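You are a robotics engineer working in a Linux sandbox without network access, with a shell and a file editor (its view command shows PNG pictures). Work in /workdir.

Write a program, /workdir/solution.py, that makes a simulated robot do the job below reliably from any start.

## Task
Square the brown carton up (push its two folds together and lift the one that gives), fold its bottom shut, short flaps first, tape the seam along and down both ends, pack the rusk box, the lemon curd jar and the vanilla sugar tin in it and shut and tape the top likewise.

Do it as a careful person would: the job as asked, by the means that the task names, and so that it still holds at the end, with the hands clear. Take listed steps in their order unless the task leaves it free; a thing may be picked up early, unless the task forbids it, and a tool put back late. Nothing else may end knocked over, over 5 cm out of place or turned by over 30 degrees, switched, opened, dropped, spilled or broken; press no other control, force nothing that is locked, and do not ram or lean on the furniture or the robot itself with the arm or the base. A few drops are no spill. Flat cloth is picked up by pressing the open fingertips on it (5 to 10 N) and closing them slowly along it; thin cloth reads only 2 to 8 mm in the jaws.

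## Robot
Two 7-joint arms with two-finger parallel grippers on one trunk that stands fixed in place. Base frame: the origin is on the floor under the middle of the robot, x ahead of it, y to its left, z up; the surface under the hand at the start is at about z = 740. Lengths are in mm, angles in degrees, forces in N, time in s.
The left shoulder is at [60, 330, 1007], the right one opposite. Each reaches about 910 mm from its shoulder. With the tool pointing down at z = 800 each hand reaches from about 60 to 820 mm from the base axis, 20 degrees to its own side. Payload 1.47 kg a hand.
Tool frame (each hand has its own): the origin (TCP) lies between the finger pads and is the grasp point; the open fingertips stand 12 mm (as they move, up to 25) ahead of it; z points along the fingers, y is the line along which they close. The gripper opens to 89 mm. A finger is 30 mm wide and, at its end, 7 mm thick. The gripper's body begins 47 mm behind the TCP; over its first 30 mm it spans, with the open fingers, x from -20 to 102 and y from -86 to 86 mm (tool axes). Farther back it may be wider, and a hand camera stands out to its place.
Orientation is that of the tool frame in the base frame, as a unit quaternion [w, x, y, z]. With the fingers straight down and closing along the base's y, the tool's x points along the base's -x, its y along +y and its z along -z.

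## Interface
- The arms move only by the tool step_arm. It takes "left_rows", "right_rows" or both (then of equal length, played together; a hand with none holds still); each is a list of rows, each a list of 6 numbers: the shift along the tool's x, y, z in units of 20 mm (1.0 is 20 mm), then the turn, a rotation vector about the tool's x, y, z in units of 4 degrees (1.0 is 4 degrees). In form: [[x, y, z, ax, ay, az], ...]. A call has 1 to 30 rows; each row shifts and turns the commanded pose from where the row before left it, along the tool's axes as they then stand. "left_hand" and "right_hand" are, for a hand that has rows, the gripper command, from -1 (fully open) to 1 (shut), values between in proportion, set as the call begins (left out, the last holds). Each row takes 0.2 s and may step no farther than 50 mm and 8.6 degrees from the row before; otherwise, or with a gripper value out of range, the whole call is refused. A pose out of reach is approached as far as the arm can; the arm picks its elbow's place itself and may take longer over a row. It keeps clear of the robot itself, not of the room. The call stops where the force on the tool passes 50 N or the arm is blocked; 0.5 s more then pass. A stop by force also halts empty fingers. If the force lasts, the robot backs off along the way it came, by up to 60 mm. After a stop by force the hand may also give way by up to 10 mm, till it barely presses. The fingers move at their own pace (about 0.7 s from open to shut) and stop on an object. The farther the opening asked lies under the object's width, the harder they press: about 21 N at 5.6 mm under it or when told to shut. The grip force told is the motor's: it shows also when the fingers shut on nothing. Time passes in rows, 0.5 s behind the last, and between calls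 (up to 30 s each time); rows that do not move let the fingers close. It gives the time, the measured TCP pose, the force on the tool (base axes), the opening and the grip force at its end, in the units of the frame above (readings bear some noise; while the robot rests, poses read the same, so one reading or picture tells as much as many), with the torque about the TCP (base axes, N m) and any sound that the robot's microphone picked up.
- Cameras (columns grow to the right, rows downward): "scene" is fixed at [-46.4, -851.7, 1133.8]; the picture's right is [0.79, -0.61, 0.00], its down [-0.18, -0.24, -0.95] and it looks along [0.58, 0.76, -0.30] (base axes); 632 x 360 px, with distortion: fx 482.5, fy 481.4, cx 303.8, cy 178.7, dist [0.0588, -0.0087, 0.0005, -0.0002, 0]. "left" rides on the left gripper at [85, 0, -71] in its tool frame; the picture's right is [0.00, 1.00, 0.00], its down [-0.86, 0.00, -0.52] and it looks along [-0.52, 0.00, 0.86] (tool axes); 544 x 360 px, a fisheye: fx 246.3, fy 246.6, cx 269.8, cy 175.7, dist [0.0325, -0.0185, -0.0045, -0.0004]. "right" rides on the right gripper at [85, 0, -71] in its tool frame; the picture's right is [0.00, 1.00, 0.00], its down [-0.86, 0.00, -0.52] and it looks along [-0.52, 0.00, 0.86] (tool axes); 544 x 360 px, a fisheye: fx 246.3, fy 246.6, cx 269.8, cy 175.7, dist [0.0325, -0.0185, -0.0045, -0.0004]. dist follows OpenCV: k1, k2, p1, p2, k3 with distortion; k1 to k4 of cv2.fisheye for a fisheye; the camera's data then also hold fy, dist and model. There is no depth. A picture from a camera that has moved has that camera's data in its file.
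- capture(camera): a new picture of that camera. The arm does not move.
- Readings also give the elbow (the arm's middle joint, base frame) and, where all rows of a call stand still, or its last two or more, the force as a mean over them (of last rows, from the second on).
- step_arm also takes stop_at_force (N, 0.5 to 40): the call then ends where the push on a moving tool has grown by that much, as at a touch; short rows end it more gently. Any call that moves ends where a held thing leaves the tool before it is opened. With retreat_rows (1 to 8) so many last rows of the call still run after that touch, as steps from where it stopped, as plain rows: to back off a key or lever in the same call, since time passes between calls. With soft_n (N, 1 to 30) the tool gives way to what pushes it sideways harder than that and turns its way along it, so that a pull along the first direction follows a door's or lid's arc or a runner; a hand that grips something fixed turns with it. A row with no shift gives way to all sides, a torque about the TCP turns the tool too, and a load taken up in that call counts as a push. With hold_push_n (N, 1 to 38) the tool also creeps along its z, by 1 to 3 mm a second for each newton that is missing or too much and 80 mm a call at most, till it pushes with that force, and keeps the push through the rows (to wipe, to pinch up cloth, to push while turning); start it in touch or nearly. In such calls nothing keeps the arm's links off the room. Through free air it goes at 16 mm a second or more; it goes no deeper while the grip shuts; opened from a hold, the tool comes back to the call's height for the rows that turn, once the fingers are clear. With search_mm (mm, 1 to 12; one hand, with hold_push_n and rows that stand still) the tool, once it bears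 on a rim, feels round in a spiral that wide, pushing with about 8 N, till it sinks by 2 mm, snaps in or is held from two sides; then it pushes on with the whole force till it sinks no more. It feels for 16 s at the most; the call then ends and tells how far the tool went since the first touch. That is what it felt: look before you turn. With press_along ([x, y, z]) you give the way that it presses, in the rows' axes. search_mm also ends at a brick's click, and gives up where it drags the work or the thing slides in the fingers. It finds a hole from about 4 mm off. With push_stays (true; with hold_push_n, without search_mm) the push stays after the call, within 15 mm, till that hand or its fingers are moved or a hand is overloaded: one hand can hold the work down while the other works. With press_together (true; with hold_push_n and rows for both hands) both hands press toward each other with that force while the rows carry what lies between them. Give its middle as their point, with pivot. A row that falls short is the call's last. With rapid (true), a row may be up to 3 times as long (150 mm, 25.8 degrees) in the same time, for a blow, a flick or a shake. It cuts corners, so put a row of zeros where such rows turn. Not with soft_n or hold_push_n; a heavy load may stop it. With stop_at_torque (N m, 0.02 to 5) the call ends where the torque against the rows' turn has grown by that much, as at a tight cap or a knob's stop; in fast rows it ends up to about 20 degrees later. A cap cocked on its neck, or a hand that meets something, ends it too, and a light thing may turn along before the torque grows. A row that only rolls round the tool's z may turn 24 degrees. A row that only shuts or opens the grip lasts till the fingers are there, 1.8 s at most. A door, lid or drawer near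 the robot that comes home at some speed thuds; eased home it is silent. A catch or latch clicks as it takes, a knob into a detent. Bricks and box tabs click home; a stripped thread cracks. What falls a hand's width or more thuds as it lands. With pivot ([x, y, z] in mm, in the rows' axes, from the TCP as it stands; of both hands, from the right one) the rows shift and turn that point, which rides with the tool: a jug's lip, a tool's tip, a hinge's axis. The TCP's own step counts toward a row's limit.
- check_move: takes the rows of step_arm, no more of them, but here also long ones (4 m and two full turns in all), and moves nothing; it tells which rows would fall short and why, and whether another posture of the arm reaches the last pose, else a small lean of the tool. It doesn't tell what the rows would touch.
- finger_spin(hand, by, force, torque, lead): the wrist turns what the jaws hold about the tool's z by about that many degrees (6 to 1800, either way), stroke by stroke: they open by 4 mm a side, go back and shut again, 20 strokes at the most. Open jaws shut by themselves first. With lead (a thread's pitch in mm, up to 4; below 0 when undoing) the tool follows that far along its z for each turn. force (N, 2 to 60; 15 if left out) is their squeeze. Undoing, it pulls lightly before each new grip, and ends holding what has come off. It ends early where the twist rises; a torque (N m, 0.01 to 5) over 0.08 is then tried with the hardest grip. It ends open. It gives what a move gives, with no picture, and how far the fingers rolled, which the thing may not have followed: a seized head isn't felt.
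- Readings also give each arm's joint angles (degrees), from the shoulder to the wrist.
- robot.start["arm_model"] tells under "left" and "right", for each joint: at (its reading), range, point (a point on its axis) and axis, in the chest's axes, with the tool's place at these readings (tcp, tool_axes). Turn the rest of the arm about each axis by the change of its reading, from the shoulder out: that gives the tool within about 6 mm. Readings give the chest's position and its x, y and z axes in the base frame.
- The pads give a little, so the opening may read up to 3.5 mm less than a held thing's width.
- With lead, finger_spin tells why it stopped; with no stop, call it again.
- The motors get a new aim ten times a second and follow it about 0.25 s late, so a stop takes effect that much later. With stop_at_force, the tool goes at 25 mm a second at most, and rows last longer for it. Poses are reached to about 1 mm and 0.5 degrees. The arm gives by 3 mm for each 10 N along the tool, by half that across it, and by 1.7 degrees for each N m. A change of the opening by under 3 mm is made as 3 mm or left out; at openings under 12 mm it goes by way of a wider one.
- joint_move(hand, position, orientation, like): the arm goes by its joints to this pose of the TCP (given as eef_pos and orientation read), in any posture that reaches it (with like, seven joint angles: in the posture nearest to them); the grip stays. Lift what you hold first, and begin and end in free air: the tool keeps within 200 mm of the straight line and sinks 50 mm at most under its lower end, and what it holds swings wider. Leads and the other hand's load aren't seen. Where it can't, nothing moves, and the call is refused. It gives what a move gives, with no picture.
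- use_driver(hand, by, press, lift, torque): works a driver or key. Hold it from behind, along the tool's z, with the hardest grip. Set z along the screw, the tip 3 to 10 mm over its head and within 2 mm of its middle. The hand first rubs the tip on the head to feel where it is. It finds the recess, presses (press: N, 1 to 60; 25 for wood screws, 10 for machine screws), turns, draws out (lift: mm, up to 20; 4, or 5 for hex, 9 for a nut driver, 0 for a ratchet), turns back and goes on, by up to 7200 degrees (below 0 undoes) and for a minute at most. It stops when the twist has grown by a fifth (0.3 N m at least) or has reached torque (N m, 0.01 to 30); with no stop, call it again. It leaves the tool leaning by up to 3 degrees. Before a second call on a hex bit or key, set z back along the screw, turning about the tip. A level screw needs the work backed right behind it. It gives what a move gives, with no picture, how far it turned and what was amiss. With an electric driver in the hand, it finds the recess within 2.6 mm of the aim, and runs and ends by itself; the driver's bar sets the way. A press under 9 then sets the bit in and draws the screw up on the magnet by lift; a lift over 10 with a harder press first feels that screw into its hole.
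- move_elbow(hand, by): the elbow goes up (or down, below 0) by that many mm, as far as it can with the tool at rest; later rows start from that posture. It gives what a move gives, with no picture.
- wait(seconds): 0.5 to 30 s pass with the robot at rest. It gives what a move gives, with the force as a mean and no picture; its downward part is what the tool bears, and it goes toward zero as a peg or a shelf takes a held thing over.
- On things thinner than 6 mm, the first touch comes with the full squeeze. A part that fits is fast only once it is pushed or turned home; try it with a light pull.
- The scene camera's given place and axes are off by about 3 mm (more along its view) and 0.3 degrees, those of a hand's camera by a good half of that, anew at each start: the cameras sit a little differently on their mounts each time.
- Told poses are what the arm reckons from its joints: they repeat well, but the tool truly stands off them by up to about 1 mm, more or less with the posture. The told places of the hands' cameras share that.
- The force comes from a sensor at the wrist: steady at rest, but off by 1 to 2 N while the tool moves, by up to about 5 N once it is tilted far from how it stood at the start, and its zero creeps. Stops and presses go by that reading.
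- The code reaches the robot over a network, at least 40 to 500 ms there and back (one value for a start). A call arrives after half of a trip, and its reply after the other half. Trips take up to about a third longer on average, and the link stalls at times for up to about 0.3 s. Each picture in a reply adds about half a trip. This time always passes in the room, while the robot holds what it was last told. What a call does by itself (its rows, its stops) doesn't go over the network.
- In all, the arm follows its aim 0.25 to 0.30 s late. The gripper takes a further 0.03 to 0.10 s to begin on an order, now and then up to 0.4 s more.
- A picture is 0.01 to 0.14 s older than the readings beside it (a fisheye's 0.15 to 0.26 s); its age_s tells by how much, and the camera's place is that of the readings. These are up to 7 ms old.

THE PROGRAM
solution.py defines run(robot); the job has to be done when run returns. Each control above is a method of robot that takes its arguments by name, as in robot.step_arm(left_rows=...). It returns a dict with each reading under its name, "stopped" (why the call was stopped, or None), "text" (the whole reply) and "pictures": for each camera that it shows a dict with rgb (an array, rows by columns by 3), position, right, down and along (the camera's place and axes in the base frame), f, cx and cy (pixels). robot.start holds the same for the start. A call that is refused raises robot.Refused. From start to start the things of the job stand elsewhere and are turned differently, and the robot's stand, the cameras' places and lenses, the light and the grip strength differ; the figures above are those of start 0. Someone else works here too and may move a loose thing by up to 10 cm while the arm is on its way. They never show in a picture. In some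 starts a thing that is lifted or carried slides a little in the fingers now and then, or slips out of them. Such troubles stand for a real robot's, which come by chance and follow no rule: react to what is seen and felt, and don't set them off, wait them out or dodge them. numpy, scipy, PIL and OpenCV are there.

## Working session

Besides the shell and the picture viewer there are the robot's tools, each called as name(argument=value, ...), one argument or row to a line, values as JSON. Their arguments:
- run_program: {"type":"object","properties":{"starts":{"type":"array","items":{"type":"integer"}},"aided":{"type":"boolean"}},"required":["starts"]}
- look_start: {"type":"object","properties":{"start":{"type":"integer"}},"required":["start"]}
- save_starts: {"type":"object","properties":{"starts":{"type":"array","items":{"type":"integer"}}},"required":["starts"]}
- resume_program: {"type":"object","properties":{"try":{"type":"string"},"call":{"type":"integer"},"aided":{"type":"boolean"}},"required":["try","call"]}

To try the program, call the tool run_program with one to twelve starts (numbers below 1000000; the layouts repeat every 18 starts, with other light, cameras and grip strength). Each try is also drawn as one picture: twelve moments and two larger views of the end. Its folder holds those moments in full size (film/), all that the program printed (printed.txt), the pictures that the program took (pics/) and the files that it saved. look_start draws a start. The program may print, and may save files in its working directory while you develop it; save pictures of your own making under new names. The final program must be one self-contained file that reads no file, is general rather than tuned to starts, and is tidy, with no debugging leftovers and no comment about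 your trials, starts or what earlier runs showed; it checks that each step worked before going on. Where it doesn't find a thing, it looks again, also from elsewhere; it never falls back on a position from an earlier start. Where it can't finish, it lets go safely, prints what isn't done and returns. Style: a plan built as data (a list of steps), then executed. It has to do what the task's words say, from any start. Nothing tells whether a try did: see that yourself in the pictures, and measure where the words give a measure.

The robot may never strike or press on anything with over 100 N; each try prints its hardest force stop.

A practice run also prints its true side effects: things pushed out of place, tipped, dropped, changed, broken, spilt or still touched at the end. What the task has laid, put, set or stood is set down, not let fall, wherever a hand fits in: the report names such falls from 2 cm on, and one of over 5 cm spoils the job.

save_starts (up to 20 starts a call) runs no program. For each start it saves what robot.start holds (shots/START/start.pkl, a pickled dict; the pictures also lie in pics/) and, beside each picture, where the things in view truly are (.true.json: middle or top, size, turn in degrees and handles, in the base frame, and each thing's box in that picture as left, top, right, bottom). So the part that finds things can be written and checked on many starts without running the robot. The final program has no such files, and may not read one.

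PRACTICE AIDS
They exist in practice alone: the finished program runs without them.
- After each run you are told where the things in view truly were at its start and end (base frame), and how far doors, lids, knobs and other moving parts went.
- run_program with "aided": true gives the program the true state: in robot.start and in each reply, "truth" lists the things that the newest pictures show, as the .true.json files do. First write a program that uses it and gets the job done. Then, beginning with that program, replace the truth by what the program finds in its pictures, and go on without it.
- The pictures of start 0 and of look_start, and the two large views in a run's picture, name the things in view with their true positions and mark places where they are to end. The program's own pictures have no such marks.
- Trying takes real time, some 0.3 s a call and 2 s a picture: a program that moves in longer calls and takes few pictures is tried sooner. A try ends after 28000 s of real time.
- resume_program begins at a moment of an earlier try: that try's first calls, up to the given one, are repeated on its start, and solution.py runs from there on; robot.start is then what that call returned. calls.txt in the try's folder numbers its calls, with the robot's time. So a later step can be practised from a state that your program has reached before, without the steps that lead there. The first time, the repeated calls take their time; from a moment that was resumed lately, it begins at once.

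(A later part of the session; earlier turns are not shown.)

run_program(
  starts=[3,16],
  aided=true,
)

```text
start 3: the program ran to its end; ended at 98 s after 45 calls; force stops 0; side effects: none; picture: runs/053_start3/film.png
truly, at the start (base frame, mm): brown carton middle [421.0, -54.0, 742.0], turned -94.0 degrees; rusk box middle [457.0, 310.0, 770.0], turned -50.0 degrees; brown carton inside top [376.0, -51.0, 818.0], turned -94.0 degrees; lemon curd jar middle [379.0, 264.0, 772.0], turned -53.0 degrees; vanilla sugar tin middle [319.0, 193.0, 770.0], turned -53.0 degrees; brown carton back wall middle [411.0, -204.0, 751.0], turned to 178.0 degrees (shut 90.0, open 0.0); brown carton back top flap middle [499.0, -209.0, 751.0], turned to 0.0 degrees (shut 90.0, open 0.0); brown carton front top flap middle [509.0, -60.0, 742.0], turned to 0.0 degrees (shut 90.0, open 0.0); brown carton left wall middle [423.0, -19.0, 748.0], turned to 2.0 degrees (shut 90.0, open 0.0); brown carton left top flap middle [508.0, -25.0, 748.0], turned to 0.0 degrees (shut 90.0, open 0.0); brown carton back bottom flap middle [322.0, -198.0, 751.0], turned to 0.0 degrees (shut 90.0, open 0.0); gift board middle [385.0, 256.0, 745.0], turned -53.0 degrees; brown carton front bottom flap middle [332.0, -48.0, 742.0], turned to 0.0 degrees (shut 90.0, open 0.0); brown carton left bottom flap middle [338.0, -13.0, 748.0], turned to 0.0 degrees (shut 90.0, open 0.0); red tape gun middle [416.0, -454.0, 769.0], turned 15.0 degrees; carton leaflet middle [736.0, 146.0, 873.0], turned -97.0 degrees
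truly, at the end (base frame, mm): brown carton middle [448.0, -131.0, 742.0], turned -90.0 degrees; brown carton inside top [403.0, -131.0, 818.0], turned -90.0 degrees; lemon curd jar middle [379.0, 264.0, 772.0], turned -53.0 degrees; vanilla sugar tin middle [319.0, 193.0, 770.0], turned -53.0 degrees; brown carton left wall middle [448.0, -92.0, 766.0], turned to 15.9 degrees (shut 90.0, open 0.0); brown carton back wall middle [448.0, -275.0, 787.0], turned to 164.1 degrees (shut 90.0, open 0.0); brown carton left top flap middle [533.0, -93.0, 766.0], turned to 0.0 degrees (shut 90.0, open 0.0); brown carton left bottom flap middle [363.0, -92.0, 766.0], turned to 0.0 degrees (shut 90.0, open 0.0); brown carton back top flap middle [536.0, -275.0, 787.0], turned to 0.0 degrees (shut 90.0, open 0.0); brown carton back bottom flap middle [359.0, -275.0, 787.0], turned to 0.0 degrees (shut 90.0, open 0.0); brown carton front top flap middle [537.0, -131.0, 742.0], turned to 0.1 degrees (shut 90.0, open 0.0); brown carton front bottom flap middle [359.0, -130.0, 742.0], turned to 0.2 degrees (shut 90.0, open 0.0); brown carton right bottom flap middle [363.0, -313.0, 762.0], turned to -0.0 degrees (shut 90.0, open 0.0); gift board middle [385.0, 256.0, 745.0], turned -53.0 degrees; carton leaflet middle [736.0, 146.0, 873.0], turned -97.0 degrees; red tape gun middle [701.0, -474.0, 769.0], turned 5.0 degrees
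truly, parts that move: brown carton back wall turns from 90 (shut) to 0 (open) degrees: 178 at the start, 100.5 to 178 on the way, 164.1 at the end; brown carton back top flap turns from 90 (shut) to 0 (open) degrees: 0 at the start, 0 to 0 on the way, 0 at the end; brown carton front top flap turns from 90 (shut) to 0 (open) degrees: 0 at the start, 0 to 0.1 on the way, 0.1 at the end; brown carton left wall turns from 90 (shut) to 0 (open) degrees: 2 at the start, 2 to 79.5 on the way, 15.9 at the end; brown carton left top flap turns from 90 (shut) to 0 (open) degrees: 0 at the start, 0 to 0 on the way, 0 at the end; brown carton back bottom flap turns from 90 (shut) to 0 (open) degrees: 0 at the start, 0 to 0 on the way, 0 at the end; brown carton front bottom flap turns from 90 (shut) to 0 (open) degrees: 0 at the start, 0 to 0.2 on the way, 0.2 at the end; brown carton left bottom flap turns from 90 (shut) to 0 (open) degrees: 0 at the start, 0 to 0 on the way, 0 at the end
== step 3 (resume call 17) ('square_up',)
TROUBLE the fingers lost the fold of the carton | clock: 96.5 left_eef_pos: [448.9, 4.9, 794.5] left_orientation: [0.18, 0.683, 0.

start 16: the program ran to its end; ended at 104 s after 45 calls; force stops 0; side effects: none; picture: runs/053_start16/film.png
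truly, at the start (base frame, mm): brown carton middle [458.0, -285.0, 742.0], turned -92.0 degrees; rusk box middle [511.0, -62.0, 770.0], turned -149.0 degrees; brown carton inside top [413.0, -284.0, 818.0], turned -92.0 degrees; lemon curd jar middle [478.0, 22.0, 772.0], turned -152.0 degrees; vanilla sugar tin middle [418.0, 93.0, 770.0], turned -152.0 degrees; brown carton back wall middle [452.0, -435.0, 751.0], turned to 178.0 degrees (shut 90.0, open 0.0); brown carton back bottom flap middle [364.0, -432.0, 751.0], turned to 0.0 degrees (shut 90.0, open 0.0); brown carton right wall middle [451.0, -470.0, 744.0], turned to 2.0 degrees (shut 90.0, open 0.0); brown carton right bottom flap middle [366.0, -467.0, 744.0], turned to -0.0 degrees (shut 90.0, open 0.0); brown carton back top flap middle [541.0, -438.0, 751.0], turned to 0.0 degrees (shut 90.0, open 0.0); brown carton right top flap middle [536.0, -473.0, 744.0], turned to -0.0 degrees (shut 90.0, open 0.0); brown carton front bottom flap middle [369.0, -282.0, 742.0], turned to 0.0 degrees (shut 90.0, open 0.0); gift board middle [469.0, 18.0, 745.0], turned -152.0 degrees; red tape gun middle [464.0, -637.0, 769.0], turned 12.0 degrees; brown carton left wall middle [459.0, -250.0, 748.0], turned to 2.0 degrees (shut 90.0, open 0.0); brown carton left bottom flap middle [374.0, -247.0, 748.0], turned to 0.0 degrees (shut 90.0, open 0.0)
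truly, at the end (base frame, mm): brown carton middle [450.0, -321.0, 742.0], turned -90.0 degrees; rusk box middle [511.0, -62.0, 770.0], turned -149.0 degrees; brown carton inside top [405.0, -321.0, 818.0], turned -90.0 degrees; vanilla sugar tin middle [418.0, 93.0, 770.0], turned -152.0 degrees; brown carton left wall middle [450.0, -281.0, 771.0], turned to 19.8 degrees (shut 90.0, open 0.0); brown carton back wall middle [450.0, -462.0, 797.0], turned to 160.2 degrees (shut 90.0, open 0.0); brown carton left top flap middle [535.0, -281.0, 771.0], turned to 0.0 degrees (shut 90.0, open 0.0); brown carton left bottom flap middle [365.0, -281.0, 771.0], turned to 0.0 degrees (shut 90.0, open 0.0); brown carton back top flap middle [539.0, -462.0, 797.0], turned to 0.0 degrees (shut 90.0, open 0.0); brown carton back bottom flap middle [361.0, -462.0, 797.0], turned to 0.0 degrees (shut 90.0, open 0.0); brown carton right wall middle [450.0, -502.0, 767.0], turned to 19.8 degrees (shut 90.0, open 0.0); brown carton front top flap middle [539.0, -321.0, 742.0], turned to 0.2 degrees (shut 90.0, open 0.0); brown carton front bottom flap middle [361.0, -321.0, 742.0], turned to 0.2 degrees (shut 90.0, open 0.0); brown carton right top flap middle [535.0, -502.0, 767.0], turned to -0.0 degrees (shut 90.0, open 0.0); brown carton right bottom flap middle [365.0, -502.0, 767.0], turned to -0.0 degrees (shut 90.0, open 0.0); gift board middle [469.0, 18.0, 745.0], turned -152.0 degrees
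truly, parts that move: brown carton back wall turns from 90 (shut) to 0 (open) degrees: 178 at the start, 101.5 to 178 on the way, 160.2 at the end; brown carton back bottom flap turns from 90 (shut) to 0 (open) degrees: 0 at the start, 0 to 0 on the way, 0 at the end; brown carton right wall turns from 90 (shut) to 0 (open) degrees: 2 at the start, 2 to 78.5 on the way, 19.8 at the end; brown carton right bottom flap turns from 90 (shut) to 0 (open) degrees: -0 at the start, -0 to -0 on the way, -0 at the end; brown carton back top flap turns from 90 (shut) to 0 (open) degrees: 0 at the start, 0 to 0 on the way, 0 at the end; brown carton right top flap turns from 90 (shut) to 0 (open) degrees: -0 at the start, -0 to -0 on the way, -0 at the end; brown carton front bottom flap turns from 90 (shut) to 0 (open) degrees: 0 at the start, 0 to 0.2 on the way, 0.2 at the end; brown carton left wall turns from 90 (shut) to 0 (open) degrees: 2 at the start, 2 to 78.5 on the way, 19.8 at the end
== step 3 (resume call 17) ('square_up',)
TROUBLE the fingers lost the fold of the carton | clock: 102.1 left_eef_pos: [451.2, -188.7, 795.0] left_orientation: [0.178, 0.68
```

```bash
cd /workdir; ls; wc -l src/*.py dev.py
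```

```text
__pycache__
arms.py
build.sh
cam.py
clear.py
core.py
dev.py
devrig.py
dry.py
job.py
kin.py
lay.py
lg.sh
montage.py
pics
runs
shots
shots.py
solution.py
src
start0
tmp
viz.py
  144 src/a_base.py
  181 src/b_rig.py
    6 src/c_eyes.py
  430 src/d_job.py
  118 dev.py
  879 total
```

```bash
cd /workdir; cat src/a_base.py src/b_rig.py
```

```text
"""Squares up a flat carton, shuts and tapes its bottom, packs it, shuts and tapes its top.

Lengths are in mm, angles in degrees, poses are 4 x 4 matrices in the base frame.
A carton frame has x (called u) along the seam to the robot's right, y (v) away from the robot, z up.
The gun frame lies in the roller's middle, x out of the nose, y to the tape roll, z out of the open side.
"""
import itertools
import re

import cv2
import numpy as np
from scipy import ndimage, optimize
from scipy.spatial.transform import Rotation

X, Y, Z = np.eye(3)
HANDS = ('left', 'right')
SIDE = {'left': -1, 'right': 1}
SHOULDER = {'left': np.array([60., 330., 1007.]), 'right': np.array([60., -330., 1007.])}
WRIST = np.array([0., 0., -270.])
TABLE = 740.

HALF_U, HALF_V, CARD = 110., 75., 3.3
END, FACE = HALF_U + CARD, HALF_V + CARD
SHORT_HINGE, LONG_HINGE, FLAP = 45., 50., 76.
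ON_FLAPS, ON_BOTTOM = LONG_HINGE + FLAP, LONG_HINGE + CARD

ROLLER, GUN_LEVEL, HANDLE_WIDTH = 12., TABLE + 29.5, 22.
HANDLE = np.array([-196., 33., 0.])
HUB = np.array([-106., 58.5, 0.])
FIRST_LEG, LAST_LEG = 60., 70.

BOARD = TABLE + 10
GOODS = {'rusk box': (115., 52., 40.), 'lemon curd jar': (52., 52., 45.), 'vanilla sugar tin': (56., 56., 40.)}


class Trouble(Exception):
    """A step did not come out as it should."""


class Dropped(Trouble):
    """What a hand held has left its fingers."""


def require(condition, complaint):
    if not condition:
        raise Trouble(complaint)


# ---------------------------------------------------------------- poses

inv = np.linalg.inv


def sin(degrees):
    return np.sin(np.radians(degrees))


def cos(degrees):
    return np.cos(np.radians(degrees))


def unit(v):
    return np.asarray(v, float) / np.linalg.norm(v)


def wrap(degrees, period=360.):
    return (degrees + period / 2) % period - period / 2


def bearing(v):
    return float(np.degrees(np.arctan2(v[1], v[0])))


def toward(degrees):
    return np.array([cos(degrees), sin(degrees), 0.])


def shift(*d):
    T = np.eye(4)
    T[:3, 3] = d if len(d) == 3 else d[0]
    return T


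def turn(axis, degrees):
    T = np.eye(4)
    T[:3, :3] = Rotation.from_rotvec(unit(axis) * np.radians(degrees)).as_matrix()
    return T


def frame(x, y, z, yaw):
    return shift(x, y, z) @ turn(Z, yaw)


def yaw_of(T):
    return bearing(T[:3, 0])


def at(T, *p):
    return np.asarray(p if len(p) == 3 else p[0], float) @ T[:3, :3].T + T[:3, 3]


def pose(p, z, x):
    z = unit(z)
    x = unit(x - z * (x @ z))
    T = shift(p)
    T[:3, :3] = np.column_stack([x, np.cross(z, x), z])
    return T


def downward(p, heading, lean=0., lean_to=0.):
    """A tool that points down, its x at the given heading, its body leaning to the bearing lean_to."""
    return shift(p) @ turn(toward(lean_to + 90), lean) @ pose(np.zeros(3), -Z, toward(heading))


def gap(A, B):
    angle = np.degrees(Rotation.from_matrix(A[:3, :3].T @ B[:3, :3]).magnitude())
    return np.linalg.norm(B[:3, 3] - A[:3, 3]), angle


def between(A, B, s):
    T = shift(A[:3, 3] + s * (B[:3, 3] - A[:3, 3]))
    step = Rotation.from_matrix(A[:3, :3].T @ B[:3, :3]).as_rotvec()
    T[:3, :3] = A[:3, :3] @ Rotation.from_rotvec(s * step).as_matrix()
    return T


def raised(T, by):
    return shift(0, 0, by) @ T


def steps(a, b, size):
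    """Values from just after a to b, no farther apart than size."""
    return np.linspace(a, b, int(np.ceil(abs(b - a) / size)) + 1)[1:]


def tip_length(width):
    return float(np.interp(width, [0, 20, 45, 67, 80, 89], [24.6, 25, 23.7, 20, 16, 12.4]))


def touching(T, point, where):
    """T moved so that the given point of the tool lies at where."""
    return shift(np.asarray(where, float) - at(T, point)) @ T


# ---------------------------------------------------------------- the robot

HAND_BALLS = np.array([[0, 0, 0, 30], [0, 45, -45, 40], [0, -45, -45, 40], [5, 0, -90, 55], [-45, 0, -100, 28],
                       [90, 0, -82, 28], [0, 0, -150, 52], [0, 0, -210, 52], [0, 0, -275, 70]], float)


def strain(hand, T):
    """How far a pose lies beyond what the arm reaches with ease; below zero within that."""
    reach = at(T, WRIST) - SHOULDER[hand]
    twist = abs(wrap(yaw_of(T) - bearing(reach)))
    return max(np.linalg.norm(reach) - 690, 270 - np.linalg.norm(reach), 3 * (twist - 148))


class Rig:
    """Moves the hands along poses and keeps track of what they were last told."""

    def __init__(self, robot):
        self.robot = robot
        self.reading = robot.start
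        self.aim = {hand: self.tool(hand) for hand in HANDS}
        self.holds = {}

    def tool(self, hand):
        w, x, y, z = self.reading[hand + '_orientation']
        T = shift(self.reading[hand + '_eef_pos'])
        T[:3, :3] = Rotation.from_quat([x, y, z, w]).as_matrix()
        return T

    def force(self, hand):
        return np.array(self.reading[hand + '_force'])

    def torque(self, hand):
        return np.array(self.reading[hand + '_ft_torque'])

    def width(self, hand):
        return self.reading[hand + '_width']

    def joints(self, hand):
        return np.array(self.reading[hand + '_joint angles'])

    def picture(self, camera):
        return self.robot.capture(camera=camera)['pictures'][camera]

    def call(self, **arguments):
        self.reading = self.robot.step_arm(**arguments)

    @staticmethod
    def rows(start, path):
        rows = []
        for T in path:
            step, start = inv(start) @ T, T
            spin = Rotation.from_matrix(step[:3, :3]).as_rotvec(degrees=True)
            rows.append([float(n) for n in (*(step[:3, 3] / 20), *(spin / 4))])
        return rows

    def play(self, paths, grips, **options):
        """Runs the paths, a pose a row. Tells whether they ended early at a touch."""
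        count, done, restarts = len(next(iter(paths.values()))), 0, 0
        while done < count:
            arguments = dict(options)
            for hand, path in paths.items():
                part = path[done:done + 30]
                arguments[hand + '_rows'] = self.rows(self.aim[hand], part)
                self.aim[hand] = part[-1]
                if hand in grips:
                    arguments[hand + '_hand'] = float(np.clip(1 - grips[hand] / 44.4, -1, 1))
            self.call(**arguments)
            why = self.reading['stopped']
            for hand, width in list(self.holds.items()):
                if self.width(hand) < width - 3.5:
                    del self.holds[hand]
                    self.settle(*HANDS)
                    raise Dropped(f'the {hand} hand lost what it held')
            if why:
                self.aim = {hand: self.tool(hand) for hand in HANDS}
                if 'left the tool' in why and restarts < 8:
                    restarts += 1
                    done = self.rejoin(paths, done, why)
                    continue
                if 'stop_at_force' in options and 'left the tool' not in why:
                    return True
                raise Trouble(why)
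            for hand in paths:
                way, angle = gap(self.aim[hand], self.tool(hand))
                if (way > 5 + 0.8 * np.linalg.norm(self.force(hand))
                        or angle > 3 + 3 * np.linalg.norm(self.torque(hand))):
                    self.aim[hand] = self.tool(hand)
                    raise Trouble(f'the {hand} hand fell short by {way:.0f} mm and {angle:.0f} degrees')
            done += 30
        return False

    def rejoin(self, paths, done, why):
        """The row to go on from after a call ended because the fingers came free of something."""
        count = len(next(iter(paths.values())))
        told = re.search(r'row (\d+)', why)
        row = min(done + (int(told.group(1)) if told else 30), count - 1)

        def distance(k):
            return sum(way + 3 * angle for way, angle in (gap(self.aim[h], paths[h][k]) for h in paths))
        return min(range(max(done, row - 4), row + 1), key=distance)

    def paths(self, goals, speed, swing):
        """Rows that take the hands through their poses in step, by at most speed mm and swing degrees each."""
        ways = {hand: [self.aim[hand]] + (goal if isinstance(goal, list) else [goal]) for hand, goal in goals.items()}
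        longest = max(len(way) for way in ways.values())
        paths = {hand: [] for hand in ways}
        for way in ways.values():
            way += [way[-1]] * (longest - len(way))
        for k in range(longest - 1):
            gaps = [gap(way[k], way[k + 1]) for way in ways.values()]
            count = max(1, int(np.ceil(max(max(d / speed, a / swing) for d, a in gaps) - 1e-6)))
            for hand, way in ways.items():
                paths[hand] += [between(way[k], way[k + 1], (i + 1) / count) for i in range(count)]
        return paths

    def move(self, left=None, right=None, speed=35., swing=7., rest=0, grips=None, **options):
        """Moves each hand to a pose or through a list of poses, and lets it stand for rest rows."""
        paths = self.paths({hand: goal for hand, goal in zip(HANDS, (left, right)) if goal is not None}, speed, swing)
        return self.play({hand: path + path[-1:] * rest for hand, path in paths.items()}, grips or {}, **options)

    def grip(self, **widths):
        self.move(**{hand: self.aim[hand] for hand in widths}, grips=widths)

    def take(self, hand, width, opening, name):
        self.grip(**{hand: opening})
        require(abs(self.width(hand) - width) < 4, f'the fingers missed the {name}')
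        self.holds[hand] = self.width(hand)

    def release(self, hand, width):
        self.holds.pop(hand, None)
        self.call(**{hand + '_rows': [[0.] * 6], hand + '_hand': 1 - width / 44.4})
        self.settle(hand)

    def settle(self, *hands):
        """Takes hands that touch nothing as being where they were told to be."""
        for hand in hands:
            self.aim[hand] = self.tool(hand)

    def route(self, hand, goal, height, detour):
        """Poses that lead up, across at the given height and to the goal, sparing the wrist's last joint.

        The hand does its turning that far out to its own side."""
        def split(T):
            axis = np.cross(-Z, T[:3, 2])
            tilt = axis / (np.linalg.norm(axis) + 1e-9) * np.arccos(np.clip(-T[2, 2], -1, 1))
            heading = bearing(Rotation.from_rotvec(-tilt).apply(T[:3, 0]))
            outward = bearing(at(T, 0, 0, -200) - SHOULDER[hand])
            return tilt, outward, wrap(heading - outward)

        start = self.aim[hand]
        (tilt0, out0, twist0), (tilt1, out1, twist1) = split(start), split(goal)
        read = -SIDE[hand] * self.joints(hand)[6]
        twist0 = read + wrap(twist0 - read)
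        p0, p1 = (np.array([*T[:2, 3], max(T[2, 3], height)]) for T in (start, goal))
        poses = [shift(p0 - start[:3, 3]) @ start]
        for s in np.linspace(0, 1, 7)[0 if detour else 1:]:
            heading = out0 + twist0 + s * (wrap(out1 - out0) + twist1 - twist0)
            T = downward(p0 + s * (p1 - p0) - SIDE[hand] * detour * Y, heading)
            T[:3, :3] = Rotation.from_rotvec(tilt0 + s * (tilt1 - tilt0)).as_matrix() @ T[:3, :3]
            poses.append(T)
        return poses + [shift(p1 - goal[:3, 3]) @ goal] * bool(detour) + [goal]

    def room(self, paths):
        """The least distance between the two hands along the paths."""
        count = len(next(iter(paths.values())))
        left, right = (np.array([at(T, HAND_BALLS[:, :3]) for T in paths.get(hand, [self.aim[hand]] * count)])
                       for hand in HANDS)
        return (np.linalg.norm(left[:, :, None] - right[:, None], axis=-1) - HAND_BALLS[:, 3] - HAND_BALLS[:, 3:]).min()

    def travel(self, height, left=None, right=None, grips=None, speed=45.):
        """Takes the hands through free air, each round the other."""
        goals = {hand: goal for hand, goal in zip(HANDS, (left, right)) if goal is not None}
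        wanted = min(15, self.room({hand: [self.aim[hand], goal] for hand, goal in goals.items()}) - 8)
        for detour in (0, 60, 120, 180):
            paths = self.paths({hand: self.route(hand, goal, height, detour) for hand, goal in goals.items()}, speed, 8.4)
            if self.room(paths) > wanted:
                self.play(paths, grips or {})
                return self.settle(*goals)
        raise Trouble("the hands are in each other's way")
```

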